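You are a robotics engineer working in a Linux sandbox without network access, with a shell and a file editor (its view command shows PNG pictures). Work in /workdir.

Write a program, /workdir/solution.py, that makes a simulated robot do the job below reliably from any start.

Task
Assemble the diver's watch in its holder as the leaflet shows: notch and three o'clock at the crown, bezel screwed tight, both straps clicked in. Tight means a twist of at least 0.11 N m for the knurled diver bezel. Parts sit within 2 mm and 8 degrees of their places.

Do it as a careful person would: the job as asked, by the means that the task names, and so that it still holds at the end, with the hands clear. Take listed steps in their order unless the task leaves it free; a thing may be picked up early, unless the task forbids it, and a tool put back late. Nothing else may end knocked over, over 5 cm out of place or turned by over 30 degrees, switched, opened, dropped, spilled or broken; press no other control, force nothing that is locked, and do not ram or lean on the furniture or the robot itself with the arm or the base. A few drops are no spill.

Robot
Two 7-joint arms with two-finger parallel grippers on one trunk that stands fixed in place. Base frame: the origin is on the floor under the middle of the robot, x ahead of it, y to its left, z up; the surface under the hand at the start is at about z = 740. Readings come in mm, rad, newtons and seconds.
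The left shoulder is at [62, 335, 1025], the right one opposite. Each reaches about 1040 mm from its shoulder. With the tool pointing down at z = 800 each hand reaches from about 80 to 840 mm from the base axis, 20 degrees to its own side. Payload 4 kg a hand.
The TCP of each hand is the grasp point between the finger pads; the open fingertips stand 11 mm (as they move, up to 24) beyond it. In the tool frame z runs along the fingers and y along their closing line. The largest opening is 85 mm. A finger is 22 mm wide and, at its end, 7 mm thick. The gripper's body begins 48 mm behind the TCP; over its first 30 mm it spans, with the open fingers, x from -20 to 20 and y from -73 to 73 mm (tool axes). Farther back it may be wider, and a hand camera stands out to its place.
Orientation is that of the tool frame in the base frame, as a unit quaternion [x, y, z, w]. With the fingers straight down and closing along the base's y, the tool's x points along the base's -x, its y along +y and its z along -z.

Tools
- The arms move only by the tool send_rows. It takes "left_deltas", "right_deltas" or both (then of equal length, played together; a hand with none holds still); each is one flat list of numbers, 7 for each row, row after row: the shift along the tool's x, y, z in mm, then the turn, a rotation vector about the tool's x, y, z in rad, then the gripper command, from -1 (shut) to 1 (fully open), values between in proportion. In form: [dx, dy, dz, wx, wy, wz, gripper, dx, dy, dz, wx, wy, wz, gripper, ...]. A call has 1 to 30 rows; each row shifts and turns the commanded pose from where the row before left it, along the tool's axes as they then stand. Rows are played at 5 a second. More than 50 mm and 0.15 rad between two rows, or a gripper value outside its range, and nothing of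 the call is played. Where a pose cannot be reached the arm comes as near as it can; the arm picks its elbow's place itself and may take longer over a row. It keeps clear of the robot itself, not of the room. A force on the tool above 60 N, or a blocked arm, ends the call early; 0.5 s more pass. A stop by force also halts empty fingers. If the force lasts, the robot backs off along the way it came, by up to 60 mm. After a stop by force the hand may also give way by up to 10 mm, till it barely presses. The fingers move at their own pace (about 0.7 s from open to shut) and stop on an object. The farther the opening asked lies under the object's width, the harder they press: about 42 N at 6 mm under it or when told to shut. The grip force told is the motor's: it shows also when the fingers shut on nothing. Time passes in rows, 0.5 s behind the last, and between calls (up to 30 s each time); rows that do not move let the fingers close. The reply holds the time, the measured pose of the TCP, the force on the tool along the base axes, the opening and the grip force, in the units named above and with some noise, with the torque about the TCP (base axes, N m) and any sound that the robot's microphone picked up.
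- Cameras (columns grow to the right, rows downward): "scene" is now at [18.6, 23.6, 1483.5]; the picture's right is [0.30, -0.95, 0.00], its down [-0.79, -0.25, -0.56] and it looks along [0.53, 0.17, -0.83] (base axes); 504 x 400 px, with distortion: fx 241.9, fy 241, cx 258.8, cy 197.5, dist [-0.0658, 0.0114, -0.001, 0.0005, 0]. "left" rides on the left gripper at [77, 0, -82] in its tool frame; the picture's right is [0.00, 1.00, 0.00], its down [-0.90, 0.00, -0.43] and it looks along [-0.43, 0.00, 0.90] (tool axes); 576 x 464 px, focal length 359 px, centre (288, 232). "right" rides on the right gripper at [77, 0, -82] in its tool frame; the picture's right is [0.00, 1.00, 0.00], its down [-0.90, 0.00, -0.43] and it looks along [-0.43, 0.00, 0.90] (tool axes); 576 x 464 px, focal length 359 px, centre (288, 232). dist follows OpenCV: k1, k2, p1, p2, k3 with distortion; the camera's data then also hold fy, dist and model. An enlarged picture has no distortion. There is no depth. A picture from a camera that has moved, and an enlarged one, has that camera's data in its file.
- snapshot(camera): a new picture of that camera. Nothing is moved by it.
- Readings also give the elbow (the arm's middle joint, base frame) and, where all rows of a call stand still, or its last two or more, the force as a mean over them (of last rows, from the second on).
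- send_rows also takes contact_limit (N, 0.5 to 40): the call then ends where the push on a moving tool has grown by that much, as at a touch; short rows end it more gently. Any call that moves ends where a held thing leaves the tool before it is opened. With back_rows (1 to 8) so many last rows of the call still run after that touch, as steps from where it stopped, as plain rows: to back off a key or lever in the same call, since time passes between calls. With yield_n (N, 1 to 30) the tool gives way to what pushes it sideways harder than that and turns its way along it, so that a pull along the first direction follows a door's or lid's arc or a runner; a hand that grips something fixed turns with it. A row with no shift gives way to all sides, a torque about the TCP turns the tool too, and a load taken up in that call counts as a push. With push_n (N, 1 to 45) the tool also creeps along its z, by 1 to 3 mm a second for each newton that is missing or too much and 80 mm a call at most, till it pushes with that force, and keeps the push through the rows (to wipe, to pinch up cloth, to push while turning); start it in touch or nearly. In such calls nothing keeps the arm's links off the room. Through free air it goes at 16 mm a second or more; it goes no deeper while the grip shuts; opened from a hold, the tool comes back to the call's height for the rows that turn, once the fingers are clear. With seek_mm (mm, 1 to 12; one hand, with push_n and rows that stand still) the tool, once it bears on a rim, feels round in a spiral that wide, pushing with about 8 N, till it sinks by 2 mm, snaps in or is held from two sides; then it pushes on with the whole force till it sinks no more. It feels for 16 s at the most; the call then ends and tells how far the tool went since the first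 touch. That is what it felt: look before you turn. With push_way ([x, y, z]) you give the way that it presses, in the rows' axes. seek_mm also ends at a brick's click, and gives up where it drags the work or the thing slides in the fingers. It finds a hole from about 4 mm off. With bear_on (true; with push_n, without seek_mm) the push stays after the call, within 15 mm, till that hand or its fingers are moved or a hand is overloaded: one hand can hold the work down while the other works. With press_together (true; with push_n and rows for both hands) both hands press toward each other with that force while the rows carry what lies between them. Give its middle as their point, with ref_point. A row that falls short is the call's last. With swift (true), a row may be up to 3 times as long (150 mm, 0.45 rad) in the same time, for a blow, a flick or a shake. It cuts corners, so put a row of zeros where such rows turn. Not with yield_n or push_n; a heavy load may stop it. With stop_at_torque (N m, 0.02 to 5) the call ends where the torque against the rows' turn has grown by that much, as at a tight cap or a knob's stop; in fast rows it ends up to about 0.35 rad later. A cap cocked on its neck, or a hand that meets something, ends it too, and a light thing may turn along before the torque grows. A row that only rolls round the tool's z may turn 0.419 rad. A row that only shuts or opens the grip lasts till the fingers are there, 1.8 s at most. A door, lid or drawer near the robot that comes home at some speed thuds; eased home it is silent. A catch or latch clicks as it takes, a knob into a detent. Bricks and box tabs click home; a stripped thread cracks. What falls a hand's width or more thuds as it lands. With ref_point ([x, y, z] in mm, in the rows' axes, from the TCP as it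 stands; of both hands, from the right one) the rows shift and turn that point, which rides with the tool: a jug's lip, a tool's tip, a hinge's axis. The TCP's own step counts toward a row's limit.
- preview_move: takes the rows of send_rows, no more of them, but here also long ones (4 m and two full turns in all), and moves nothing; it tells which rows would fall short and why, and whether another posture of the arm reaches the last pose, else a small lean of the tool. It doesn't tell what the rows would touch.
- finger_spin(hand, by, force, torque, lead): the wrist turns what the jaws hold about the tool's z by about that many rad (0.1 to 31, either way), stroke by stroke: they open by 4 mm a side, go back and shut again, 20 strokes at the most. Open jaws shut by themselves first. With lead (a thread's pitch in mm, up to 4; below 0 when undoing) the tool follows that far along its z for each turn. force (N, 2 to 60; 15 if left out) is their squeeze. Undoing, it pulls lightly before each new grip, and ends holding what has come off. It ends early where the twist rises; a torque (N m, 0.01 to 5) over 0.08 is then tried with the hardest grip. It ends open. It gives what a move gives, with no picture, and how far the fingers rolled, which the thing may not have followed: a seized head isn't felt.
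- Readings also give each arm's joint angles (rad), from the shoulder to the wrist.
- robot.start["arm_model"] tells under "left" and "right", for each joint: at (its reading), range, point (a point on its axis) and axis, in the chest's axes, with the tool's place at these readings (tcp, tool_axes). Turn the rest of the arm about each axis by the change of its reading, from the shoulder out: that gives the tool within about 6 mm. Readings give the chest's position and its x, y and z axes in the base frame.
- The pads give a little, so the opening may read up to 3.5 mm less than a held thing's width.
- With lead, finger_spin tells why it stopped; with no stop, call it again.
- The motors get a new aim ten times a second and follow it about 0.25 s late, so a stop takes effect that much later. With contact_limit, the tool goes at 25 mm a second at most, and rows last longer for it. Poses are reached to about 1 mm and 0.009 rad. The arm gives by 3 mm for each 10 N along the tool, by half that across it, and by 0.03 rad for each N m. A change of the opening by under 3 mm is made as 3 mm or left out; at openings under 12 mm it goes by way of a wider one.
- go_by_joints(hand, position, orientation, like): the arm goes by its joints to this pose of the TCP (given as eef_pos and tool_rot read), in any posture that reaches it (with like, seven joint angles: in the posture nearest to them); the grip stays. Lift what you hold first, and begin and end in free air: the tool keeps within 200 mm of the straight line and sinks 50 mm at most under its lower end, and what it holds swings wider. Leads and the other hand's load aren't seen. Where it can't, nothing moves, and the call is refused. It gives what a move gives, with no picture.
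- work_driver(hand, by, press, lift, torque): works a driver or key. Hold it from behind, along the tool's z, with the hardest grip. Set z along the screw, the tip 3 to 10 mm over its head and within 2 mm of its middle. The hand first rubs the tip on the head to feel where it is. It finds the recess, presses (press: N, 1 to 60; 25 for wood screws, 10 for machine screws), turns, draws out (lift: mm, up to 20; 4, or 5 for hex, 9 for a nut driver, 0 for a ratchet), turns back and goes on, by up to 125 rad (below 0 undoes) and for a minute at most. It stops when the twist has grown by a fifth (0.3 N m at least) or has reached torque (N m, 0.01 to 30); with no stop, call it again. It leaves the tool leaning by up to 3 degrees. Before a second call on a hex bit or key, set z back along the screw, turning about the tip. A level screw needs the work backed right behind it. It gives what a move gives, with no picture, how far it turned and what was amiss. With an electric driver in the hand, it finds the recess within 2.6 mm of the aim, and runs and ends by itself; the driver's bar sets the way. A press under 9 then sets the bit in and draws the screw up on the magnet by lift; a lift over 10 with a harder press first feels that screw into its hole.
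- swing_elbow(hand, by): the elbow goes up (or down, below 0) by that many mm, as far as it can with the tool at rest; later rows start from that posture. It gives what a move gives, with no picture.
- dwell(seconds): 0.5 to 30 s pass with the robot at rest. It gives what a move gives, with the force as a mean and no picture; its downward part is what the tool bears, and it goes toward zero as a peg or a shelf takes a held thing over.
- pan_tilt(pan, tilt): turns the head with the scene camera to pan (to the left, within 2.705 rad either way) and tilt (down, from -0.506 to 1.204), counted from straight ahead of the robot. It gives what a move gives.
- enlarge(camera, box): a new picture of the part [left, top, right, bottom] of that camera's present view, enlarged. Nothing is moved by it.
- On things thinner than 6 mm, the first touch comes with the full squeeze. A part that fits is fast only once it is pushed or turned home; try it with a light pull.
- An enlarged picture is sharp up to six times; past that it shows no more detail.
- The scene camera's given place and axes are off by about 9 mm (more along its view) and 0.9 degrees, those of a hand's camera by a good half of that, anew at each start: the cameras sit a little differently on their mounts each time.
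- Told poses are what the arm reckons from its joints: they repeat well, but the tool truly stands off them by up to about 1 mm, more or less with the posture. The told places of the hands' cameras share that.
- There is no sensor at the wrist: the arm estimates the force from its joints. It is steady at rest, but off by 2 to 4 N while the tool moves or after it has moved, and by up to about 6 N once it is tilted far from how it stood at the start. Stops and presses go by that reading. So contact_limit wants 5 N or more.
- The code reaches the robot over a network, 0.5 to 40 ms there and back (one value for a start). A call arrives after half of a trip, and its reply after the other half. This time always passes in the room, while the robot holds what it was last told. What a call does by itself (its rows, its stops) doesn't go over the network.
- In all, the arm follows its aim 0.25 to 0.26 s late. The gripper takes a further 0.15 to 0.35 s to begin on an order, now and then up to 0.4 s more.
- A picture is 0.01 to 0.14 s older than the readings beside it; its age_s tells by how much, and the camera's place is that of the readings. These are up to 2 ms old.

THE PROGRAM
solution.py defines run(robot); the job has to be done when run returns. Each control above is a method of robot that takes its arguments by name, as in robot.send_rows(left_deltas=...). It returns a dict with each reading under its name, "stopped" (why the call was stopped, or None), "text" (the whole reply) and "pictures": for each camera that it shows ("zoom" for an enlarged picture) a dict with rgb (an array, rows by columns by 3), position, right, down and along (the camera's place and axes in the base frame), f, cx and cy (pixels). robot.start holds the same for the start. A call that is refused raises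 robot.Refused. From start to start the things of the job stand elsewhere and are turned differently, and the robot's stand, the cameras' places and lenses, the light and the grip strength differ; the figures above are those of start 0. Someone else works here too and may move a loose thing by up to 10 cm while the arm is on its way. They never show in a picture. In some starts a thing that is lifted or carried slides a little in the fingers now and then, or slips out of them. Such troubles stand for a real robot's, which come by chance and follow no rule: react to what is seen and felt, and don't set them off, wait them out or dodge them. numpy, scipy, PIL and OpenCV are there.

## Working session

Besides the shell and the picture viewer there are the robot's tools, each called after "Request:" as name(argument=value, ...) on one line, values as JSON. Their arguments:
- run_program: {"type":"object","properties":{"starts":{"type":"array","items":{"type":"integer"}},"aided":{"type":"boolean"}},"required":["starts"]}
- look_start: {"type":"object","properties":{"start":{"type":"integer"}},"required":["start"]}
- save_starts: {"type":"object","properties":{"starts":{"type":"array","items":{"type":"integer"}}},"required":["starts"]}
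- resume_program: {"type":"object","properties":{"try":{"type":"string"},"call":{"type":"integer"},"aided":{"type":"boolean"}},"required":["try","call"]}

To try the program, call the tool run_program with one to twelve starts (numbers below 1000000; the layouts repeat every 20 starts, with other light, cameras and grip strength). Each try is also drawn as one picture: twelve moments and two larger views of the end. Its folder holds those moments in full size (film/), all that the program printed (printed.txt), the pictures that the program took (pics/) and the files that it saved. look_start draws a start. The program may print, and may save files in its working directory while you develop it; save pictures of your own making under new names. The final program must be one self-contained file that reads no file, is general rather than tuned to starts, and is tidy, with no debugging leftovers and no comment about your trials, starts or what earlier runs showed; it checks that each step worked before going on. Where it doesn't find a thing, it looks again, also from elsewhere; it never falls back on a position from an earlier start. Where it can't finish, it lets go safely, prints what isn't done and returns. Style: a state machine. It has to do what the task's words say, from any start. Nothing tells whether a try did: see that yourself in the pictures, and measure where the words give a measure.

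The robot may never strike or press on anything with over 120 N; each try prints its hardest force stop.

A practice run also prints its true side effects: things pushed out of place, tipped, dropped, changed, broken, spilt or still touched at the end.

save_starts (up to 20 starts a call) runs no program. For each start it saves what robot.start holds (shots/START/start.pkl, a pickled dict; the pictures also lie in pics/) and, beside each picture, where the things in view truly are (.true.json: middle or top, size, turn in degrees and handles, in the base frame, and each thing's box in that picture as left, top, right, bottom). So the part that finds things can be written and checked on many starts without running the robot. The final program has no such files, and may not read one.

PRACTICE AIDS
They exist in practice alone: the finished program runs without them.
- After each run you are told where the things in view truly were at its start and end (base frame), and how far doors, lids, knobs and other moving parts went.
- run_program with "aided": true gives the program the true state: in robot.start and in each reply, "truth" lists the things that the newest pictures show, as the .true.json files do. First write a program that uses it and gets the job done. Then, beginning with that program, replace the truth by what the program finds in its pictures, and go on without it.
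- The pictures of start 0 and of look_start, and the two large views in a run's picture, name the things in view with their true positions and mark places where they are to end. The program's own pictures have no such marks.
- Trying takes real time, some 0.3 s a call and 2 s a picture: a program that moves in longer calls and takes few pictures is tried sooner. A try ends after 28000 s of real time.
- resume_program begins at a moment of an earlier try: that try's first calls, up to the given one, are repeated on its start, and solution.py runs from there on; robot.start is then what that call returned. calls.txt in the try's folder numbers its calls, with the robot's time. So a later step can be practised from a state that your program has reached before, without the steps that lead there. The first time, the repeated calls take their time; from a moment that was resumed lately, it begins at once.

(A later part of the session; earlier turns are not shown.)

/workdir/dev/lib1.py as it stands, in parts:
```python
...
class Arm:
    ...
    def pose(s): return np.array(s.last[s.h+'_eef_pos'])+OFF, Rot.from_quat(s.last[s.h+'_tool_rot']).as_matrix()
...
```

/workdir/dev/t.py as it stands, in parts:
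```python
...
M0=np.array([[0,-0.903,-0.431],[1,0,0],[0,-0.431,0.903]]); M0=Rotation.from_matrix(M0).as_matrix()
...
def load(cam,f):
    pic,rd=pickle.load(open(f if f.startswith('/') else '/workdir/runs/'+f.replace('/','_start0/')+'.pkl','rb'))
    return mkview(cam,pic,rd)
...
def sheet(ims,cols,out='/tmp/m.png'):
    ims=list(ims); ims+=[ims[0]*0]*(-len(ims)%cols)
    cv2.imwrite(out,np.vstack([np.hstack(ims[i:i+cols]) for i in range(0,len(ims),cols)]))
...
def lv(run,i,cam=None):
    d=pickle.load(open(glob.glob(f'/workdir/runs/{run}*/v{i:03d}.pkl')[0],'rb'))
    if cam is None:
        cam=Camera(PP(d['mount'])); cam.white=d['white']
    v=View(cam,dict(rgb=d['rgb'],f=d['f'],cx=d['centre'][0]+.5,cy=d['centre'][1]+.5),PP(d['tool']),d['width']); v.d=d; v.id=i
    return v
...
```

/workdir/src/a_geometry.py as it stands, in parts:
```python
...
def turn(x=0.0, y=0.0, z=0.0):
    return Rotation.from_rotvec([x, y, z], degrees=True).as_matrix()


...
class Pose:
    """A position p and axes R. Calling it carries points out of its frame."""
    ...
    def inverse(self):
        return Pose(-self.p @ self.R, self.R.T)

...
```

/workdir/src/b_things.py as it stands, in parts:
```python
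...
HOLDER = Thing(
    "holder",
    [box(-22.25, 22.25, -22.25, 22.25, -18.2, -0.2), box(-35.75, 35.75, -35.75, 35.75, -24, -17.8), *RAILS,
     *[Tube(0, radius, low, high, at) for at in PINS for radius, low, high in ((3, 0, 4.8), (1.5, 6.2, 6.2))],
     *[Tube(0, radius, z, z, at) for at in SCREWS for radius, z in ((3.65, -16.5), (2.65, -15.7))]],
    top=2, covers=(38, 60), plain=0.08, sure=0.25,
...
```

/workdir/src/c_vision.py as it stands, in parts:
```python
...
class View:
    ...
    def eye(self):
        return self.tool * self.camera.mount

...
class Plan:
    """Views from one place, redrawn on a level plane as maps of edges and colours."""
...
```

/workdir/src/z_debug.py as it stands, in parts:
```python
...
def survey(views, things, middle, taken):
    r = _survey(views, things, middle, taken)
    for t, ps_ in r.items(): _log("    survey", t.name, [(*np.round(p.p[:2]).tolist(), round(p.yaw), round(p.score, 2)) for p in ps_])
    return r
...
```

Request:
run_program(starts=[21,22,23,24,25,26,27,28,29,30], aided=true)

```text
start 21: the program ran to its end; ended at 11 s after 8 calls; force stops 0; side effects: none; picture: runs/030_start21/film.png
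truly, at the start (base frame, mm): steel diver case middle [662.0, 267.0, 765.0], turned -86.0 degrees; notched casing ring middle [619.0, 338.0, 761.0], turned -86.0 degrees; blue dial movement middle [569.0, 261.0, 763.0], turned -86.0 degrees; stemmed diver crown middle [619.0, 17.0, 763.0], turned -86.0 degrees; orange dial ring middle [509.0, 331.0, 760.0], turned -86.0 degrees; thick diver crystal middle [480.0, 254.0, 761.0], turned -86.0 degrees; knurled diver bezel middle [624.0, -61.0, 763.0], turned -86.0 degrees; short diver strap middle [482.0, 2.0, 762.0], turned -86.0 degrees; long diver strap middle [484.0, -70.0, 761.0], turned -86.0 degrees; case parts board middle [572.0, 297.0, 750.0], turned -86.0 degrees; strap parts board middle [527.0, -31.0, 752.0], turned -86.0 degrees; clock battery middle [457.0, -227.0, 761.0], turned -90.0 degrees; rubber shaft washer middle [457.0, -305.0, 760.0], turned -90.0 degrees; leaflet middle [846.0, 187.0, 873.0], turned -93.0 degrees; washer board middle [457.0, -315.0, 750.0], turned -90.0 degrees
truly, at the end (base frame, mm): steel diver case middle [662.0, 267.0, 765.0], turned -86.0 degrees; notched casing ring middle [619.0, 338.0, 761.0], turned -86.0 degrees; blue dial movement middle [569.0, 261.0, 763.0], turned -86.0 degrees; stemmed diver crown middle [619.0, 17.0, 763.0], turned -86.0 degrees; orange dial ring middle [509.0, 331.0, 760.0], turned -86.0 degrees; thick diver crystal middle [480.0, 254.0, 761.0], turned -86.0 degrees; knurled diver bezel middle [624.0, -61.0, 763.0], turned -86.0 degrees; short diver strap middle [482.0, 2.0, 762.0], turned -86.0 degrees; long diver strap middle [484.0, -70.0, 761.0], turned -86.0 degrees; brass shaft washer middle [457.0, -360.0, 760.0], turned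 -90.0 degrees; rubber shaft washer middle [457.0, -305.0, 760.0], turned -90.0 degrees; knurled shaft nut middle [457.0, -415.0, 762.0], turned -90.0 degrees; washer board middle [457.0, -315.0, 750.0], turned -90.0 degrees; clock battery middle [457.0, -227.0, 761.0], turned -90.0 degrees; case parts board middle [572.0, 297.0, 750.0], turned -86.0 degrees; blue dial pan middle [620.0, -330.0, 760.0], turned -90.0 degrees

start 22: the program ran to its end; ended at 9 s after 8 calls; force stops 0; side effects: none; picture: runs/030_start22/film.png
truly, at the start (base frame, mm): steel diver case middle [537.0, 247.0, 765.0], turned -93.0 degrees; notched casing ring middle [502.0, 323.0, 761.0], turned -93.0 degrees; blue dial movement middle [444.0, 251.0, 763.0], turned -93.0 degrees; stemmed diver crown middle [571.0, 79.0, 763.0], turned -74.0 degrees; orange dial ring middle [393.0, 328.0, 760.0], turned -93.0 degrees; thick diver crystal middle [354.0, 255.0, 761.0], turned -93.0 degrees; knurled diver bezel middle [592.0, 4.0, 763.0], turned -74.0 degrees; short diver strap middle [440.0, 35.0, 762.0], turned -74.0 degrees; long diver strap middle [457.0, -35.0, 761.0], turned -74.0 degrees; strap parts board middle [491.0, 12.0, 752.0], turned -74.0 degrees; clock battery middle [407.0, -227.0, 761.0], turned -90.0 degrees; case parts board middle [451.0, 287.0, 750.0], turned -93.0 degrees; rubber shaft washer middle [407.0, -305.0, 760.0], turned -90.0 degrees; washer board middle [407.0, -315.0, 750.0], turned -90.0 degrees; brass shaft washer middle [407.0, -360.0, 760.0], turned -90.0 degrees; blue dial pan middle [570.0, -330.0, 760.0], turned -90.0 degrees
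truly, at the end (base frame, mm): steel diver case middle [537.0, 247.0, 765.0], turned -93.0 degrees; notched casing ring middle [502.0, 323.0, 761.0], turned -93.0 degrees; blue dial movement middle [444.0, 251.0, 763.0], turned -93.0 degrees; stemmed diver crown middle [571.0, 79.0, 763.0], turned -74.0 degrees; orange dial ring middle [393.0, 328.0, 760.0], turned -93.0 degrees; thick diver crystal middle [354.0, 255.0, 761.0], turned -93.0 degrees; knurled diver bezel middle [592.0, 4.0, 763.0], turned -74.0 degrees; short diver strap middle [440.0, 35.0, 762.0], turned -74.0 degrees; long diver strap middle [457.0, -35.0, 761.0], turned -74.0 degrees; rubber shaft washer middle [407.0, -305.0, 760.0], turned -90.0 degrees; brass shaft washer middle [407.0, -360.0, 760.0], turned -90.0 degrees; knurled shaft nut middle [407.0, -415.0, 762.0], turned -90.0 degrees; washer board middle [407.0, -315.0, 750.0], turned -90.0 degrees; clock battery middle [407.0, -227.0, 761.0], turned -90.0 degrees; blue dial pan middle [570.0, -330.0, 760.0], turned -90.0 degrees; case parts board middle [451.0, 287.0, 750.0], turned -93.0 degrees

start 23: the program ran to its end; ended at 11 s after 8 calls; force stops 0; side effects: none; picture: runs/030_start23/film.png
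truly, at the start (base frame, mm): steel diver case middle [619.0, 285.0, 765.0], turned -96.0 degrees; notched casing ring middle [588.0, 362.0, 761.0], turned -96.0 degrees; blue dial movement middle [526.0, 294.0, 763.0], turned -96.0 degrees; stemmed diver crown middle [608.0, 32.0, 763.0], turned -101.0 degrees; orange dial ring middle [479.0, 373.0, 760.0], turned -96.0 degrees; thick diver crystal middle [437.0, 303.0, 761.0], turned -96.0 degrees; knurled diver bezel middle [592.0, -44.0, 763.0], turned -101.0 degrees; short diver strap middle [472.0, 54.0, 762.0], turned -101.0 degrees; long diver strap middle [455.0, -16.0, 761.0], turned -101.0 degrees; case parts board middle [535.0, 330.0, 750.0], turned -96.0 degrees; strap parts board middle [506.0, 10.0, 752.0], turned -101.0 degrees; clock battery middle [407.0, -227.0, 761.0], turned -90.0 degrees; rubber shaft washer middle [407.0, -305.0, 760.0], turned -90.0 degrees; leaflet middle [819.0, 226.0, 873.0], turned -84.0 degrees; washer board middle [407.0, -315.0, 750.0], turned -90.0 degrees; brass shaft washer middle [407.0, -360.0, 760.0], turned -90.0 degrees
truly, at the end (base frame, mm): steel diver case middle [619.0, 285.0, 765.0], turned -96.0 degrees; notched casing ring middle [588.0, 362.0, 761.0], turned -96.0 degrees; blue dial movement middle [526.0, 294.0, 763.0], turned -96.0 degrees; stemmed diver crown middle [608.0, 32.0, 763.0], turned -101.0 degrees; orange dial ring middle [479.0, 373.0, 760.0], turned -96.0 degrees; thick diver crystal middle [437.0, 303.0, 761.0], turned -96.0 degrees; knurled diver bezel middle [592.0, -44.0, 763.0], turned -101.0 degrees; short diver strap middle [472.0, 54.0, 762.0], turned -101.0 degrees; long diver strap middle [455.0, -16.0, 761.0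], turned -101.0 degrees; brass shaft washer middle [407.0, -360.0, 760.0], turned -90.0 degrees; rubber shaft washer middle [407.0, -305.0, 760.0], turned -90.0 degrees; knurled shaft nut middle [407.0, -415.0, 762.0], turned -90.0 degrees; washer board middle [407.0, -315.0, 750.0], turned -90.0 degrees; clock battery middle [407.0, -227.0, 761.0], turned -90.0 degrees; blue dial pan middle [570.0, -330.0, 760.0], turned -90.0 degrees; case parts board middle [535.0, 330.0, 750.0], turned -96.0 degrees

start 24: the program ran to its end; ended at 7 s after 8 calls; force stops 0; side effects: none; picture: runs/030_start24/film.png
truly, at the start (base frame, mm): steel diver case middle [665.0, 353.0, 765.0], turned -78.0 degrees; notched casing ring middle [612.0, 417.0, 761.0], turned -78.0 degrees; blue dial movement middle [574.0, 333.0, 763.0], turned -78.0 degrees; orange dial ring middle [504.0, 394.0, 760.0], turned -78.0 degrees; thick diver crystal middle [486.0, 314.0, 761.0], turned -78.0 degrees; knurled diver bezel middle [652.0, 5.0, 763.0], turned -71.0 degrees; short diver strap middle [498.0, 28.0, 762.0], turned -71.0 degrees; long diver strap middle [520.0, -41.0, 761.0], turned -71.0 degrees; case parts board middle [571.0, 370.0, 750.0], turned -78.0 degrees; wooden clock case middle [629.0, -465.0, 751.0], turned -90.0 degrees; knurled shaft nut middle [457.0, -365.0, 762.0], turned -90.0 degrees; brass shaft washer middle [457.0, -310.0, 760.0], turned -90.0 degrees; rubber shaft washer middle [457.0, -255.0, 760.0], turned -90.0 degrees; washer board middle [457.0, -265.0, 750.0], turned -90.0 degrees; blue dial pan middle [620.0, -280.0, 760.0], turned -90.0 degrees; dial rest middle [620.0, -280.0, 746.0], turned -90.0 degrees
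truly, at the end (base frame, mm): steel diver case middle [665.0, 353.0, 765.0], turned -78.0 degrees; notched casing ring middle [612.0, 417.0, 761.0], turned -78.0 degrees; blue dial movement middle [574.0, 333.0, 763.0], turned -78.0 degrees; orange dial ring middle [504.0, 394.0, 760.0], turned -78.0 degrees; thick diver crystal middle [486.0, 314.0, 761.0], turned -78.0 degrees; knurled diver bezel middle [652.0, 5.0, 763.0], turned -71.0 degrees; short diver strap middle [498.0, 28.0, 762.0], turned -71.0 degrees; long diver strap middle [520.0, -41.0, 761.0], turned -71.0 degrees; knurled shaft nut middle [457.0, -365.0, 762.0], turned -90.0 degrees; wooden clock case middle [629.0, -465.0, 751.0], turned -90.0 degrees; brass shaft washer middle [457.0, -310.0, 760.0], turned -90.0 degrees; rubber shaft washer middle [457.0, -255.0, 760.0], turned -90.0 degrees; washer board middle [457.0, -265.0, 750.0], turned -90.0 degrees; blue dial pan middle [620.0, -280.0, 760.0], turned -90.0 degrees; dial rest middle [620.0, -280.0, 746.0], turned -90.0 degrees; strap parts board middle [550.0, 8.0, 752.0], turned -71.0 degrees

start 25: the program ran to its end; ended at 10 s after 8 calls; force stops 0; side effects: none; picture: runs/030_start25/film.png
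truly, at the start (base frame, mm): steel diver case middle [626.0, 300.0, 765.0], turned -85.0 degrees; notched casing ring middle [582.0, 370.0, 761.0], turned -85.0 degrees; blue dial movement middle [534.0, 291.0, 763.0], turned -85.0 degrees; stemmed diver crown middle [594.0, 49.0, 763.0], turned -90.0 degrees; orange dial ring middle [472.0, 360.0, 760.0], turned -85.0 degrees; thick diver crystal middle [444.0, 283.0, 761.0], turned -85.0 degrees; knurled diver bezel middle [595.0, -28.0, 763.0], turned -90.0 degrees; short diver strap middle [457.0, 44.0, 762.0], turned -90.0 degrees; long diver strap middle [455.0, -28.0, 761.0], turned -90.0 degrees; strap parts board middle [499.0, 8.0, 752.0], turned -90.0 degrees; clock battery middle [407.0, -177.0, 761.0], turned -90.0 degrees; case parts board middle [535.0, 327.0, 750.0], turned -85.0 degrees; rubber shaft washer middle [407.0, -255.0, 760.0], turned -90.0 degrees; washer board middle [407.0, -265.0, 750.0], turned -90.0 degrees; brass shaft washer middle [407.0, -310.0, 760.0], turned -90.0 degrees; blue dial pan middle [570.0, -280.0, 760.0], turned -90.0 degrees
truly, at the end (base frame, mm): steel diver case middle [626.0, 300.0, 765.0], turned -85.0 degrees; notched casing ring middle [582.0, 370.0, 761.0], turned -85.0 degrees; blue dial movement middle [534.0, 291.0, 763.0], turned -85.0 degrees; orange dial ring middle [472.0, 360.0, 760.0], turned -85.0 degrees; thick diver crystal middle [444.0, 283.0, 761.0], turned -85.0 degrees; knurled diver bezel middle [595.0, -28.0, 763.0], turned -90.0 degrees; short diver strap middle [457.0, 44.0, 762.0], turned -90.0 degrees; long diver strap middle [455.0, -28.0, 761.0], turned -90.0 degrees; knurled shaft nut middle [407.0, -365.0, 762.0],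 turned -90.0 degrees; brass shaft washer middle [407.0, -310.0, 760.0], turned -90.0 degrees; rubber shaft washer middle [407.0, -255.0, 760.0], turned -90.0 degrees; washer board middle [407.0, -265.0, 750.0], turned -90.0 degrees; clock battery middle [407.0, -177.0, 761.0], turned -90.0 degrees; blue dial pan middle [570.0, -280.0, 760.0], turned -90.0 degrees; wooden clock case middle [579.0, -465.0, 751.0], turned -90.0 degrees; case parts board middle [535.0, 327.0, 750.0], turned -85.0 degrees

start 26: the program ran to its end; ended at 11 s after 8 calls; force stops 0; side effects: none; picture: runs/030_start26/film.png
truly, at the start (base frame, mm): steel diver case middle [552.0, 254.0, 765.0], turned -87.0 degrees; notched casing ring middle [510.0, 326.0, 761.0], turned -87.0 degrees; blue dial movement middle [459.0, 249.0, 763.0], turned -87.0 degrees; stemmed diver crown middle [563.0, 69.0, 763.0], turned -72.0 degrees; orange dial ring middle [400.0, 320.0, 760.0], turned -87.0 degrees; thick diver crystal middle [369.0, 244.0, 761.0], turned -87.0 degrees; knurled diver bezel middle [587.0, -4.0, 763.0], turned -72.0 degrees; short diver strap middle [434.0, 21.0, 762.0], turned -72.0 degrees; long diver strap middle [454.0, -48.0, 761.0], turned -72.0 degrees; case parts board middle [462.0, 285.0, 750.0], turned -87.0 degrees; strap parts board middle [486.0, 0.0, 752.0], turned -72.0 degrees; clock battery middle [407.0, -227.0, 761.0], turned -90.0 degrees; rubber shaft washer middle [407.0, -305.0, 760.0], turned -90.0 degrees
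truly, at the end (base frame, mm): steel diver case middle [552.0, 254.0, 765.0], turned -87.0 degrees; notched casing ring middle [510.0, 326.0, 761.0], turned -87.0 degrees; blue dial movement middle [459.0, 249.0, 763.0], turned -87.0 degrees; stemmed diver crown middle [563.0, 69.0, 763.0], turned -72.0 degrees; orange dial ring middle [400.0, 320.0, 760.0], turned -87.0 degrees; knurled diver bezel middle [587.0, -4.0, 763.0], turned -72.0 degrees; short diver strap middle [434.0, 21.0, 762.0], turned -72.0 degrees; long diver strap middle [454.0, -48.0, 761.0], turned -72.0 degrees; rubber shaft washer middle [407.0, -305.0, 760.0], turned -90.0 degrees; brass shaft washer middle [407.0, -360.0, 760.0], turned -90.0 degrees; knurled shaft nut middle [407.0, -415.0, 762.0], turned -90.0 degrees; washer board middle [407.0, -315.0, 750.0], turned -90.0 degrees; clock battery middle [407.0, -227.0, 761.0], turned -90.0 degrees; case parts board middle [462.0, 285.0, 750.0], turned -87.0 degrees; blue dial pan middle [570.0, -330.0, 760.0], turned -90.0 degrees; strap parts board middle [486.0, 0.0, 752.0], turned -72.0 degrees

start 27: the program ran to its end; ended at 10 s after 8 calls; force stops 0; side effects: none; picture: runs/030_start27/film.png
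truly, at the start (base frame, mm): steel diver case middle [613.0, 391.0, 765.0], turned -81.0 degrees; notched casing ring middle [564.0, 458.0, 761.0], turned -81.0 degrees; blue dial movement middle [521.0, 376.0, 763.0], turned -81.0 degrees; stemmed diver crown middle [622.0, 190.0, 763.0], turned -72.0 degrees; orange dial ring middle [455.0, 441.0, 760.0], turned -81.0 degrees; thick diver crystal middle [432.0, 362.0, 761.0], turned -81.0 degrees; knurled diver bezel middle [646.0, 116.0, 763.0], turned -72.0 degrees; short diver strap middle [493.0, 141.0, 762.0], turned -72.0 degrees; long diver strap middle [513.0, 72.0, 761.0], turned -72.0 degrees; clock battery middle [407.0, -127.0, 761.0], turned -90.0 degrees; strap parts board middle [544.0, 121.0, 752.0], turned -72.0 degrees; rubber shaft washer middle [407.0, -205.0, 760.0], turned -90.0 degrees; washer board middle [407.0, -215.0, 750.0], turned -90.0 degrees; brass shaft washer middle [407.0, -260.0, 760.0], turned -90.0 degrees; case parts board middle [520.0, 413.0, 750.0], turned -81.0 degrees; blue dial pan middle [570.0, -230.0, 760.0], turned -90.0 degrees
truly, at the end (base frame, mm): steel diver case middle [613.0, 391.0, 765.0], turned -81.0 degrees; notched casing ring middle [564.0, 458.0, 761.0], turned -81.0 degrees; blue dial movement middle [521.0, 376.0, 763.0], turned -81.0 degrees; stemmed diver crown middle [622.0, 190.0, 763.0], turned -72.0 degrees; orange dial ring middle [455.0, 441.0, 760.0], turned -81.0 degrees; thick diver crystal middle [432.0, 362.0, 761.0], turned -81.0 degrees; knurled diver bezel middle [646.0, 116.0, 763.0], turned -72.0 degrees; short diver strap middle [493.0, 141.0, 762.0], turned -72.0 degrees; long diver strap middle [513.0, 72.0, 761.0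], turned -72.0 degrees; knurled shaft nut middle [407.0, -315.0, 762.0], turned -90.0 degrees; brass shaft washer middle [407.0, -260.0, 760.0], turned -90.0 degrees; rubber shaft washer middle [407.0, -205.0, 760.0], turned -90.0 degrees; washer board middle [407.0, -215.0, 750.0], turned -90.0 degrees; clock battery middle [407.0, -127.0, 761.0], turned -90.0 degrees; wooden clock case middle [579.0, -415.0, 751.0], turned -90.0 degrees; blue dial pan middle [570.0, -230.0, 760.0], turned -90.0 degrees

start 28: the program ran to its end; ended at 12 s after 5 calls; force stops 0; side effects: none; picture: runs/030_start28/film.png
truly, at the start (base frame, mm): steel diver case middle [664.0, 270.0, 765.0], turned -90.0 degrees; notched casing ring middle [627.0, 344.0, 761.0], turned -90.0 degrees; blue dial movement middle [571.0, 270.0, 763.0], turned -90.0 degrees; stemmed diver crown middle [694.0, -19.0, 763.0], turned -113.0 degrees; orange dial ring middle [517.0, 344.0, 760.0], turned -90.0 degrees; thick diver crystal middle [481.0, 270.0, 761.0], turned -90.0 degrees; knurled diver bezel middle [663.0, -90.0, 763.0], turned -113.0 degrees; short diver strap middle [565.0, 31.0, 762.0], turned -113.0 degrees; long diver strap middle [534.0, -34.0, 761.0], turned -113.0 degrees; case parts board middle [577.0, 306.0, 750.0], turned -90.0 degrees; clock battery middle [507.0, -227.0, 761.0], turned -90.0 degrees; strap parts board middle [590.0, -19.0, 752.0], turned -113.0 degrees; rubber shaft washer middle [507.0, -305.0, 760.0], turned -90.0 degrees
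truly, at the end (base frame, mm): steel diver case middle [664.0, 270.0, 765.0], turned -90.0 degrees; notched casing ring middle [627.0, 344.0, 761.0], turned -90.0 degrees; blue dial movement middle [571.0, 270.0, 763.0], turned -90.0 degrees; stemmed diver crown middle [694.0, -19.0, 763.0], turned -113.0 degrees; orange dial ring middle [517.0, 344.0, 760.0], turned -90.0 degrees; thick diver crystal middle [481.0, 270.0, 761.0], turned -90.0 degrees; knurled diver bezel middle [663.0, -90.0, 763.0], turned -113.0 degrees; short diver strap middle [565.0, 31.0, 762.0], turned -113.0 degrees; long diver strap middle [534.0, -34.0, 761.0], turned -113.0 degrees; brass shaft washer middle [507.0, -360.0, 760.0], turned -90.0 degrees; rubber shaft washer middle [507.0, -305.0, 760.0], turned -90.0 degrees; knurled shaft nut middle [507.0, -415.0, 762.0], turned -90.0 degrees; washer board middle [507.0, -315.0, 750.0], turned -90.0 degrees; clock battery middle [507.0, -227.0, 761.0], turned -90.0 degrees; case parts board middle [577.0, 306.0, 750.0], turned -90.0 degrees; blue dial pan middle [670.0, -330.0, 760.0], turned -90.0 degrees
FIND_HOLDER, case: stopped in row 5 (left hand): the arm was blocked (upper arm on something outside); the commanded pose is now the measured one
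FIND_HOLDER, case: stopped in row 2 (left hand): the arm was blocked (upper arm on something outside); the commanded pose is now the measured one
FIND_HOLDER, case: stopped in row 3 (left hand): the arm was blocked (upper arm on something outside); the commanded pose is now the measured one
FIND_HOLDER, case: stopped in row 3 (left hand): the arm was blocked; the commanded pose is now the measured one
Not done: case, casing ring, movement, crown, dial ring, crystal, bezel, short strap, long strap

start 29: the program ran to its end; ended at 10 s after 8 calls; force stops 0; side effects: none; picture: runs/030_start29/film.png
truly, at the start (base frame, mm): steel diver case middle [500.0, 236.0, 765.0], turned -120.0 degrees; notched casing ring middle [504.0, 319.0, 761.0], turned -120.0 degrees; blue dial movement middle [420.0, 283.0, 763.0], turned -120.0 degrees; stemmed diver crown middle [543.0, 83.0, 763.0], turned -81.0 degrees; orange dial ring middle [409.0, 374.0, 760.0], turned -120.0 degrees; thick diver crystal middle [342.0, 328.0, 761.0], turned -120.0 degrees; knurled diver bezel middle [555.0, 7.0, 763.0], turned -81.0 degrees; short diver strap middle [408.0, 56.0, 762.0], turned -81.0 degrees; long diver strap middle [416.0, -15.0, 761.0], turned -81.0 degrees; strap parts board middle [455.0, 27.0, 752.0], turned -81.0 degrees; case parts board middle [442.0, 312.0, 750.0], turned -120.0 degrees; clock battery middle [307.0, -227.0, 761.0], turned -90.0 degrees; rubber shaft washer middle [307.0, -305.0, 760.0], turned -90.0 degrees; washer board middle [307.0, -315.0, 750.0], turned -90.0 degrees; blue dial pan middle [470.0, -330.0, 760.0], turned -90.0 degrees; dial rest middle [470.0, -330.0, 746.0], turned -90.0 degrees
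truly, at the end (base frame, mm): steel diver case middle [500.0, 236.0, 765.0], turned -120.0 degrees; notched casing ring middle [504.0, 319.0, 761.0], turned -120.0 degrees; blue dial movement middle [420.0, 283.0, 763.0], turned -120.0 degrees; stemmed diver crown middle [543.0, 83.0, 763.0], turned -81.0 degrees; orange dial ring middle [409.0, 374.0, 760.0], turned -120.0 degrees; thick diver crystal middle [342.0, 328.0, 761.0], turned -120.0 degrees; knurled diver bezel middle [555.0, 7.0, 763.0], turned -81.0 degrees; short diver strap middle [408.0, 56.0, 762.0], turned -81.0 degrees; long diver strap middle [416.0, -15.0, 761.0], turned -81.0 degrees; rubber shaft washer middle [307.0, -305.0, 760.0], turned -90.0 degrees; brass shaft washer middle [307.0, -360.0, 760.0], turned -90.0 degrees; blue dial pan middle [470.0, -330.0, 760.0], turned -90.0 degrees; knurled shaft nut middle [307.0, -415.0, 762.0], turned -90.0 degrees; washer board middle [307.0, -315.0, 750.0], turned -90.0 degrees; clock battery middle [307.0, -227.0, 761.0], turned -90.0 degrees; dial rest middle [470.0, -330.0, 746.0], turned -90.0 degrees

start 30: the program ran to its end; ended at 8 s after 8 calls; force stops 0; side effects: none; picture: runs/030_start30/film.png
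truly, at the start (base frame, mm): steel diver case middle [679.0, 284.0, 765.0], turned -94.0 degrees; notched casing ring middle [647.0, 361.0, 761.0], turned -94.0 degrees; blue dial movement middle [586.0, 291.0, 763.0], turned -94.0 degrees; stemmed diver crown middle [692.0, 59.0, 763.0], turned -81.0 degrees; orange dial ring middle [537.0, 369.0, 760.0], turned -94.0 degrees; thick diver crystal middle [497.0, 298.0, 761.0], turned -94.0 degrees; knurled diver bezel middle [703.0, -18.0, 763.0], turned -81.0 degrees; short diver strap middle [557.0, 33.0, 762.0], turned -81.0 degrees; long diver strap middle [565.0, -39.0, 761.0], turned -81.0 degrees; clock battery middle [457.0, -227.0, 761.0], turned -90.0 degrees; strap parts board middle [604.0, 3.0, 752.0], turned -81.0 degrees; rubber shaft washer middle [457.0, -305.0, 760.0], turned -90.0 degrees; washer board middle [457.0, -315.0, 750.0], turned -90.0 degrees; case parts board middle [594.0, 327.0, 750.0], turned -94.0 degrees; blue dial pan middle [620.0, -330.0, 760.0], turned -90.0 degrees
truly, at the end (base frame, mm): steel diver case middle [679.0, 284.0, 765.0], turned -94.0 degrees; notched casing ring middle [647.0, 361.0, 761.0], turned -94.0 degrees; blue dial movement middle [586.0, 291.0, 763.0], turned -94.0 degrees; stemmed diver crown middle [692.0, 59.0, 763.0], turned -81.0 degrees; orange dial ring middle [537.0, 369.0, 760.0], turned -94.0 degrees; thick diver crystal middle [497.0, 298.0, 761.0], turned -94.0 degrees; knurled diver bezel middle [703.0, -18.0, 763.0], turned -81.0 degrees; short diver strap middle [557.0, 33.0, 762.0], turned -81.0 degrees; long diver strap middle [565.0, -39.0, 761.0], turned -81.0 degrees; rubber shaft washer middle [457.0, -305.0, 760.0],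 turned -90.0 degrees; brass shaft washer middle [457.0, -360.0, 760.0], turned -90.0 degrees; knurled shaft nut middle [457.0, -415.0, 762.0], turned -90.0 degrees; washer board middle [457.0, -315.0, 750.0], turned -90.0 degrees; clock battery middle [457.0, -227.0, 761.0], turned -90.0 degrees; blue dial pan middle [620.0, -330.0, 760.0], turned -90.0 degrees; dial rest middle [620.0, -330.0, 746.0], turned -90.0 degrees
```

```bash
cd /workdir; for d in runs/030_*; do echo $d; grep -v "  T " $d/log.txt | cut -c1-200; done; cat runs/030_start28/calls.txt | cut -c1-300
```

```text
runs/030_start21
FIND_HOLDER case  call 0 t 0 cpu 0 w 85.0/0.0 
      elbow [37.0, 363.8, 1443.9] [ 415.1  179.9 1092.6] [0.843, -0.101, 0.227, 1.899, 0.325, 0.991, -0.74]
    survey holder [(577.0, 151.0, -92, 0.16), (349.0, -23.0, 0, 0.06), (422.0, 148.0, 92, 0.06)]
runs/030_start22
FIND_HOLDER case  call 0 t 0 cpu 0 w 85.1/0.1 
      elbow [90.1, 423.1, 1434.1] [ 415.6  179.4 1093.1] [-1.112, 0.246, -1.936, 1.869, 0.616, 1.098, -1.012]
    survey holder [(525.0, 159.0, -92, 0.13), (358.0, 156.0, 92, 0.06), (718.0, -11.0, 168, 0.04)]
runs/030_start23
FIND_HOLDER case  call 0 t 0 cpu 0 w 85.2/0.1 
      elbow [31.9, 358.1, 1444.2] [ 415.3  181.2 1093.4] [0.649, -0.094, 0.056, 1.894, 0.3, 0.986, -0.714]
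    survey holder [(527.0, 150.0, -92, 0.11), (360.0, 154.0, 88, 0.06), (716.0, 287.0, 4, 0.06)]
runs/030_start24
FIND_HOLDER case  call 0 t 0 cpu 0 w 85.2/0.1 
      elbow [35.0, 363.1, 1443.9] [ 414.   179.3 1092.3] [0.785, -0.099, 0.173, 1.899, 0.319, 0.99, -0.737]
    survey holder [(580.0, 203.0, -92, 0.13), (345.0, -26.0, 0, 0.07), (420.0, 208.0, 88, 0.07)]
runs/030_start25
FIND_HOLDER case  call 0 t 0 cpu 0 w 85.2/0.0 
      elbow [32.0, 360.3, 1444.0] [ 414.3  179.4 1093.6] [0.684, -0.098, 0.079, 1.897, 0.311, 0.986, -0.73]
    survey holder [(526.0, 207.0, -92, 0.13), (370.0, 209.0, 88, 0.06)]
runs/030_start26
FIND_HOLDER case  call 0 t 0 cpu 0 w 85.3/0.1 
      elbow [38.0, 365.1, 1444.0] [ 416.8  181.7 1093.8] [0.88, -0.101, 0.262, 1.897, 0.339, 0.995, -0.754]
    survey holder [(522.0, 148.0, -92, 0.15), (357.0, 146.0, 92, 0.06), (698.0, 255.0, 12, 0.05)]
runs/030_start27
FIND_HOLDER case  call 0 t 0 cpu 0 w 85.1/0.0 
      elbow [130.9, 326.9, 1440.0] [ 403.3  480.1 1095. ] [0.134, 0.159, 0.661, 1.555, -0.098, 1.461, -2.609]
      elbow [32.0, 358.1, 1444.2] [ 414.5  180.9 1093.7] [0.641, -0.094, 0.042, 1.892, 0.305, 0.991, -0.723]
    survey holder [(514.0, 250.0, -88, 0.14), (717.0, 75.0, -176, 0.07), (713.0, 143.0, 4, 0.06)]
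runs/030_start28
FIND_HOLDER case  call 0 t 0 cpu 0 w 85.2/0.0 
      elbow [140.1, 357.2, 1437.0] [ 447.8  307.3 1088.2] [-0.257, 0.208, -0.393, 1.504, 0.08, 1.445, 3.002]
      ! 2 send_rows ['stopped in row 5 (left hand): the arm was blocked (upper arm on something outside); the commanded pose is now ']
      elbow [186.0, 438.0, 1412.1] [ 443.6  290.8 1091.1] [-0.651, 0.419, -1.171, 1.447, 0.393, 1.587, 3.063]
  TROUBLE Trouble('stopped in row 5 (left hand): the arm was blocked (upper arm on something outside); the commanded pose is now the measured one')
FIND_HOLDER case  call 2 t 7 cpu 0 w 85.2/0.0 
      ! 3 send_rows ['stopped in row 2 (left hand): the arm was blocked (upper arm on something outside); the commanded pose is now ']
  TROUBLE Trouble('stopped in row 2 (left hand): the arm was blocked (upper arm on something outside); the commanded pose is now the measured one')
FIND_HOLDER case  call 3 t 8 cpu 0 w 85.2/0.1 
      ! 4 send_rows ['stopped in row 3 (left hand): the arm was blocked (upper arm on something outside); the commanded pose is now ']
  TROUBLE Trouble('stopped in row 3 (left hand): the arm was blocked (upper arm on something outside); the commanded pose is now the measured one')
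FIND_HOLDER case  call 4 t 10 cpu 0 w 85.2/0.0 
      ! 5 send_rows ['stopped in row 3 (left hand): the arm was blocked; the commanded pose is now the measured one']
  TROUBLE Trouble('stopped in row 3 (left hand): the arm was blocked; the commanded pose is now the measured one')
GIVE_UP case  call 5 t 12 cpu 0 w 85.2/0.0 
runs/030_start29
FIND_HOLDER case  call 0 t 0 cpu 0 w 85.1/0.1 
    survey holder [(418.0, 154.0, -92, 0.16), (723.0, 315.0, -176, 0.04), (551.0, 152.0, 88, 0.04)]
runs/030_start30
FIND_HOLDER case  call 0 t 0 cpu 1 w 85.0/0.1 
      elbow [46.2, 375.0, 1443.0] [ 415.3  180.1 1093.4] [1.136, -0.119, 0.48, 1.904, 0.38, 1.011, -0.801]
    survey holder [(563.0, 152.0, -92, 0.17), (411.0, 154.0, 88, 0.07), (340.0, -14.0, 0, 0.07)]
1 4.9 s send_rows
2 6.7 s send_rows
3 8.3 s send_rows
4 10.1 s send_rows
5 11.9 s send_rows
```

View /workdir/runs/030_start28/film.png

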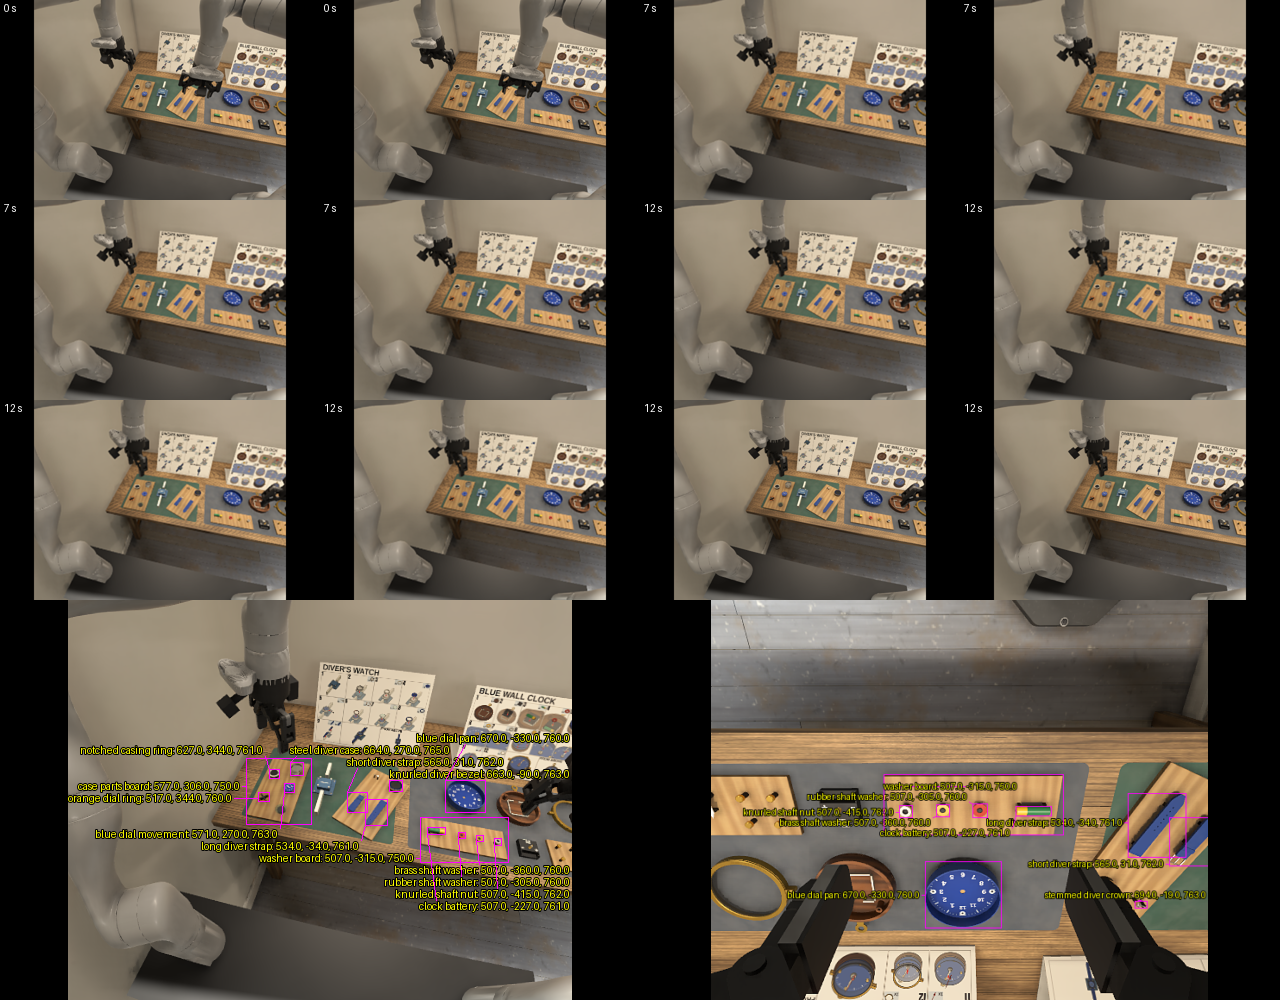

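```bash
cd /workdir; cat > /tmp/j.py <<'E'
import pickle,numpy as np,json
np.set_printoptions(suppress=True,precision=2,linewidth=200)
s=pickle.load(open('shots/0/start.pkl','rb'))
print(s['arm_model']['left'])
from scipy.spatial.transform import Rotation
for i in range(20):
    s=pickle.load(open(f'shots/{i}/start.pkl','rb'))
    R=Rotation.from_quat(s['left_tool_rot']).as_matrix()
    print(i,s['left_eef_pos'],'yaw %.0f'%np.degrees(np.arctan2(R[1,0],R[0,0])),s['left_joint angles'],s['left_elbow'],'| R',s['right_eef_pos'],s['chest position'])
E
python3 /tmp/j.py
```

```text
{'at': [0.40963, 0.60179, 0.93707, 1.3741, -0.48084, 1.4022, -2.62044], 'range': [[-3.05433, 3.05433], [-2.19911, 2.19911], [-3.05433, 3.05433], [0.03491, 2.53073], [-3.05433, 3.05433], [-2.04204, 2.04204], [-3.05433, 3.05433]], 'point': [[60.0, 330.0, -128.4], [62.1, 334.9, 0.0], [173.9, 293.4, 173.4], [285.6, 240.8, 343.9], [466.2, 337.8, 306.1], [556.9, 389.6, 288.3], [557.0, 389.5, 120.9]], 'axis': [[0.0, 0.0, -1.0], [0.3982, 0.9173, 0.0], [0.5193, -0.2254, 0.8243], [-0.3735, 0.8077, 0.4562], [0.8554, 0.4902, -0.1676], [-0.4972, 0.8677, 0.0002], [0.0001, 0.0003, -1.0]], 'slides': [False, False, False, False, False, False, False], 'tcp': [557.0, 389.5, -21.2], 'tool_axes': [[-1.0, 0.0008, -0.0001], [0.0008, 1.0, 0.0003], [0.0001, 0.0003, -1.0]]}
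0 [556.8, 389.4, 1003.7] yaw 180 [0.41, 0.602, 0.937, 1.374, -0.48, 1.401, -2.62] [286.0, 240.9, 1369.1] | R [535.0, -92.5, 1023.2] [0.0, -0.0, 1024.8]
1 [469.4, 415.9, 1022.5] yaw -180 [0.236, 0.309, 0.602, 1.613, -0.183, 1.274, -2.744] [188.9, 305.9, 1424.9] | R [477.2, -557.4, 1007.7] [-0.2, -0.0, 1024.8]
2 [502.8, 374.6, 1040.6] yaw -180 [0.529, 0.435, 0.963, 1.489, -0.358, 1.403, -2.693] [221.1, 245.0, 1404.0] | R [457.0, -51.9, 987.3] [-0.1, -0.1, 1024.8]
3 [480.7, 402.1, 1017.8] yaw -180 [0.449, 0.386, 0.892, 1.602, -0.311, 1.302, -2.653] [210.0, 266.0, 1412.9] | R [374.9, -27.8, 1042.6] [-0.1, -0.0, 1024.9]
4 [491.4, 414.5, 1070.7] yaw 180 [0.258, 0.342, 0.66, 1.422, -0.208, 1.449, -2.744] [202.1, 298.9, 1420.1] | R [459.0, -29.1, 986.9] [-0.0, -0.1, 1024.8]
5 [538.8, 405.8, 1029.0] yaw 180 [0.34, 0.513, 0.834, 1.374, -0.379, 1.415, -2.656] [261.1, 266.9, 1389.2] | R [454.7, -69.3, 1040.3] [0.0, -0.2, 1024.8]
6 [505.4, 372.0, 1022.1] yaw 180 [0.309, 0.38, 0.588, 1.518, -0.215, 1.307, -2.84] [213.9, 288.2, 1414.1] | R [375.8, -16.6, 1060.7] [0.0, 0.0, 1024.8]
7 [363.4, 483.3, 1052.0] yaw -180 [-0.052, 0.082, 0.461, 1.761, -0.038, 1.307, -2.621] [97.1, 338.1, 1444.0] | R [376.3, 3.9, 1066.8] [0.1, 0.2, 1024.8]
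8 [457.1, 292.9, 1066.4] yaw 180 [-0.234, 0.244, -0.417, 1.534, 0.099, 1.384, 2.951] [155.0, 359.1, 1433.9] | R [455.0, -69.1, 1032.0] [-0.0, -0.1, 1024.9]
9 [490.4, 411.2, 1095.4] yaw 180 [0.464, 0.394, 1.005, 1.367, -0.33, 1.555, -2.63] [213.0, 263.1, 1411.1] | R [375.4, -20.6, 1052.8] [0.0, -0.1, 1024.9]
10 [468.2, 416.7, 1040.1] yaw -180 [0.546, 0.4, 1.098, 1.58, -0.356, 1.384, -2.553] [209.1, 250.0, 1410.0] | R [374.6, -37.1, 1051.4] [-0.0, -0.0, 1024.7]
11 [393.7, 373.6, 1010.1] yaw 180 [-2.246, -0.688, -1.356, 1.836, -0.67, 1.499, -2.131] [222.0, 112.0, 1345.9] | R [376.1, -9.1, 1035.7] [0.1, -0.1, 1025.0]
12 [262.9, 269.6, 1067.6] yaw 180 [0.932, -0.286, 0.459, 2.0, 0.127, 1.401, 2.63] [-4.0, 427.0, 1429.3] | R [373.2, -46.4, 1032.6] [-0.1, 0.1, 1024.8]
13 [424.1, 459.9, 1073.6] yaw -180 [0.525, 0.288, 1.157, 1.59, -0.265, 1.436, -2.491] [173.1, 275.0, 1427.2] | R [373.6, -44.8, 1032.6] [-0.1, 0.1, 1024.8]
14 [439.0, 320.8, 1048.4] yaw 180 [1.014, 0.382, 1.389, 1.679, -0.38, 1.403, -2.712] [155.0, 196.9, 1412.9] | R [457.2, -50.7, 1014.3] [0.1, 0.0, 1024.5]
15 [438.7, 320.8, 1064.6] yaw 180 [1.012, 0.347, 1.363, 1.639, -0.342, 1.436, -2.756] [148.2, 209.1, 1418.1] | R [537.0, -83.9, 991.1] [-0.2, 0.0, 1024.7]
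16 [268.1, 374.0, 1052.0] yaw -180 [-1.648, -0.473, -0.85, 2.011, -0.351, 1.463, -2.25] [68.1, 134.0, 1396.9] | R [376.0, -9.2, 1062.4] [-0.0, 0.1, 1024.7]
17 [468.1, 416.7, 1024.2] yaw 180 [0.394, 0.342, 0.84, 1.618, -0.264, 1.297, -2.653] [197.1, 281.0, 1420.0] | R [454.0, -74.3, 1068.4] [0.1, -0.0, 1024.8]
18 [450.4, 430.0, 1061.8] yaw 180 [0.483, 0.311, 1.009, 1.569, -0.265, 1.41, -2.594] [182.0, 275.0, 1424.0] | R [376.3, 16.0, 1052.5] [0.1, -0.1, 1024.8]
19 [435.7, 451.0, 1065.2] yaw 180 [0.164, 0.222, 0.609, 1.58, -0.129, 1.382, -2.684] [155.8, 321.0, 1434.0] | R [375.4, 23.4, 1055.5] [-0.1, -0.0, 1024.7]
```

```bash
cd /workdir; cat > dev/fk.py <<'E'
exec(open('/workdir/dev/t.py').read())
def fk(model,q):
    T=Pose((0,0,1024.8)); pts=[]
    for p,a,at,x in zip(model['point'],model['axis'],model['at'],q):
        pts.append(T(p)); R=Rotation.from_rotvec(np.array(a)*(x-at)).as_matrix()
        T=T*Pose(np.array(p)-R@p,R)
    return np.array(pts),T*Pose(model['tcp'],np.array(model['tool_axes']).T)
def ik(model,pose,like):
    def f(q):
        t=fk(model,q)[1]
        return np.r_[t.p-pose.p,300*Rotation.from_matrix(t.R@pose.R.T).as_rotvec(),0.3*(q-like)]
    return least_squares(f,np.array(like,float)).x
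DOWN=np.diag([1.,-1,-1])
E
cat > /tmp/j.py <<'E'
exec(open('/workdir/dev/fk.py').read())
mount=Pose([76.9,0,-81.5],M0)
H=[(x,y,z) for x in (-25,25) for y in (-73,73) for z in (-50,-80)]+[(100,y,-90) for y in (-25,25)]
for i in range(20):
    s=pickle.load(open(f'shots/{i}/start.pkl','rb')); m=s['arm_model']['left']
    tool=Pose((450,180,1200),turn(z=-90)@DOWN)*mount.inverse()
    az=math.atan2(180-335,450-62)
    q=ik(m,tool,[-az,0.4,0,1.8,0,1,az]); q0=np.array(m['at'])
    r=[]
    for u in np.linspace(0,1,30):
        P,t=fk(m,q0+u*(q-q0)); r.append([P[3,1],P[5,1],t(H)[:,1].max(),t.p[2],t.p[0],t(H)[:,1].min()])
    r=np.array(r)
    print(i,q,'start',r[0,:3].round(),'max',r[:,:3].max(0).round(),'zmin %.0f xmax %.0f ymin %.0f'%(r[:,3].min(),r[:,4].max(),r[:,5].min()))
E
python3 /tmp/j.py
```

```text
0 [ 0.43 -0.09 -0.15  1.89  0.27  0.98 -0.68] start [241. 390. 463.] max [350. 390. 463.] zmin 1004 xmax 557 ymin 107
1 [ 0.43 -0.09 -0.15  1.89  0.27  0.98 -0.68] start [306. 416. 489.] max [350. 416. 489.] zmin 1022 xmax 470 ymin 107
2 [ 0.43 -0.09 -0.15  1.89  0.27  0.98 -0.68] start [245. 374. 447.] max [350. 374. 447.] zmin 1036 xmax 503 ymin 107
3 [ 0.43 -0.09 -0.14  1.89  0.27  0.98 -0.68] start [266. 403. 475.] max [351. 403. 475.] zmin 1018 xmax 481 ymin 107
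4 [ 0.43 -0.09 -0.15  1.89  0.27  0.98 -0.68] start [299. 415. 487.] max [350. 415. 487.] zmin 1068 xmax 491 ymin 107
5 [ 0.43 -0.09 -0.15  1.89  0.27  0.98 -0.68] start [266. 406. 479.] max [351. 406. 479.] zmin 1029 xmax 539 ymin 107
6 [ 0.43 -0.09 -0.15  1.89  0.27  0.98 -0.68] start [288. 372. 445.] max [351. 372. 445.] zmin 1022 xmax 506 ymin 107
7 [ 0.43 -0.09 -0.15  1.89  0.27  0.98 -0.68] start [338. 483. 556.] max [351. 483. 556.] zmin 1052 xmax 429 ymin 107
8 [ 0.43 -0.09 -0.15  1.88  0.27  0.98 -0.68] start [359. 293. 366.] max [359. 293. 366.] zmin 1066 xmax 457 ymin 107
9 [ 0.43 -0.09 -0.15  1.89  0.27  0.98 -0.68] start [263. 411. 484.] max [350. 411. 484.] zmin 1072 xmax 490 ymin 107
10 [ 0.43 -0.09 -0.15  1.89  0.27  0.98 -0.68] start [250. 416. 490.] max [351. 416. 490.] zmin 1031 xmax 468 ymin 107
11 [ 0.43 -0.09 -0.15  1.88  0.27  0.98 -0.68] start [112. 374. 447.] max [350. 374. 447.] zmin 1010 xmax 416 ymin 107
12 [ 0.43 -0.09 -0.15  1.89  0.27  0.98 -0.68] start [427. 270. 342.] max [427. 270. 342.] zmin 1068 xmax 416 ymin 107
13 [ 0.43 -0.09 -0.15  1.88  0.27  0.98 -0.68] start [276. 460. 533.] max [351. 460. 533.] zmin 1055 xmax 440 ymin 107
14 [ 0.43 -0.09 -0.15  1.89  0.27  0.98 -0.68] start [197. 320. 394.] max [351. 320. 394.] zmin 1025 xmax 439 ymin 107
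15 [ 0.43 -0.09 -0.15  1.89  0.27  0.98 -0.68] start [209. 321. 394.] max [350. 321. 394.] zmin 1038 xmax 439 ymin 107
16 [ 0.43 -0.09 -0.15  1.89  0.27  0.98 -0.68] start [134. 374. 447.] max [351. 374. 450.] zmin 1052 xmax 416 ymin 107
17 [ 0.43 -0.09 -0.15  1.89  0.27  0.98 -0.68] start [281. 417. 490.] max [350. 417. 490.] zmin 1024 xmax 468 ymin 107
18 [ 0.43 -0.09 -0.15  1.89  0.27  0.98 -0.68] start [275. 431. 503.] max [351. 431. 503.] zmin 1052 xmax 451 ymin 107
19 [ 0.43 -0.09 -0.15  1.89  0.27  0.98 -0.68] start [321. 451. 524.] max [351. 451. 524.] zmin 1064 xmax 448 ymin 107
```

```bash
cd /workdir; cat > dev/ov.py <<'E'
exec(open('/workdir/dev/t.py').read())
def overview(d,first=1):
    v0=lv(d,first); cam=v0.camera
    return [v0]+[lv(d,i,cam) for i in range(first+1,first+6)]
def truth(vs):
    T={}
    for v in vs: T.update(v.d['truth'])
    return T
RUNS=['028_start0']+[f'030_start{i}' for i in (21,22,23,24,25,26,27,29,30)]
E
cat > /tmp/s1.py <<'E'
exec(open('/workdir/dev/ov.py').read())
ims=[]
for d in RUNS:
    vs=overview(d); T=truth(vs)
    plan=Plan(vs,[*vs[0].eye.p[:2],764],370,0.45)
    pl=survey(vs,[HOLDER],[*vs[0].eye.p[:2],764],[])[HOLDER][0]
    c=np.array(T['stemmed diver crown'][0])+(pl.p-0)*0
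    u=((c-plan.corner)[:2]/0.45).astype(int)
    a=np.uint8(np.clip(plan.image,0,255))[u[1]-60:u[1]+60,u[0]-60:u[0]+60,::-1]
    b=np.uint8(plan.maps['pale']*255)[u[1]-60:u[1]+60,u[0]-60:u[0]+60]; b=np.dstack([b]*3)
    u=((pl.p-plan.corner)[:2]/0.45).astype(int)
    f=lambda x: cv2.resize(x[u[1]-120:u[1]+120,u[0]-300:u[0]+240],(240,107),interpolation=cv2.INTER_AREA)
    ims.append(np.vstack([cv2.resize(a,None,fx=2,fy=2),cv2.resize(b,None,fx=2,fy=2),f(np.uint8(np.clip(plan.image,0,255))[...,::-1]),f(np.dstack([np.uint8(plan.maps['pale']*255)]*3))]))
sheet(ims,5)
E
python3 /tmp/s1.py
```

```text
(no output)
```

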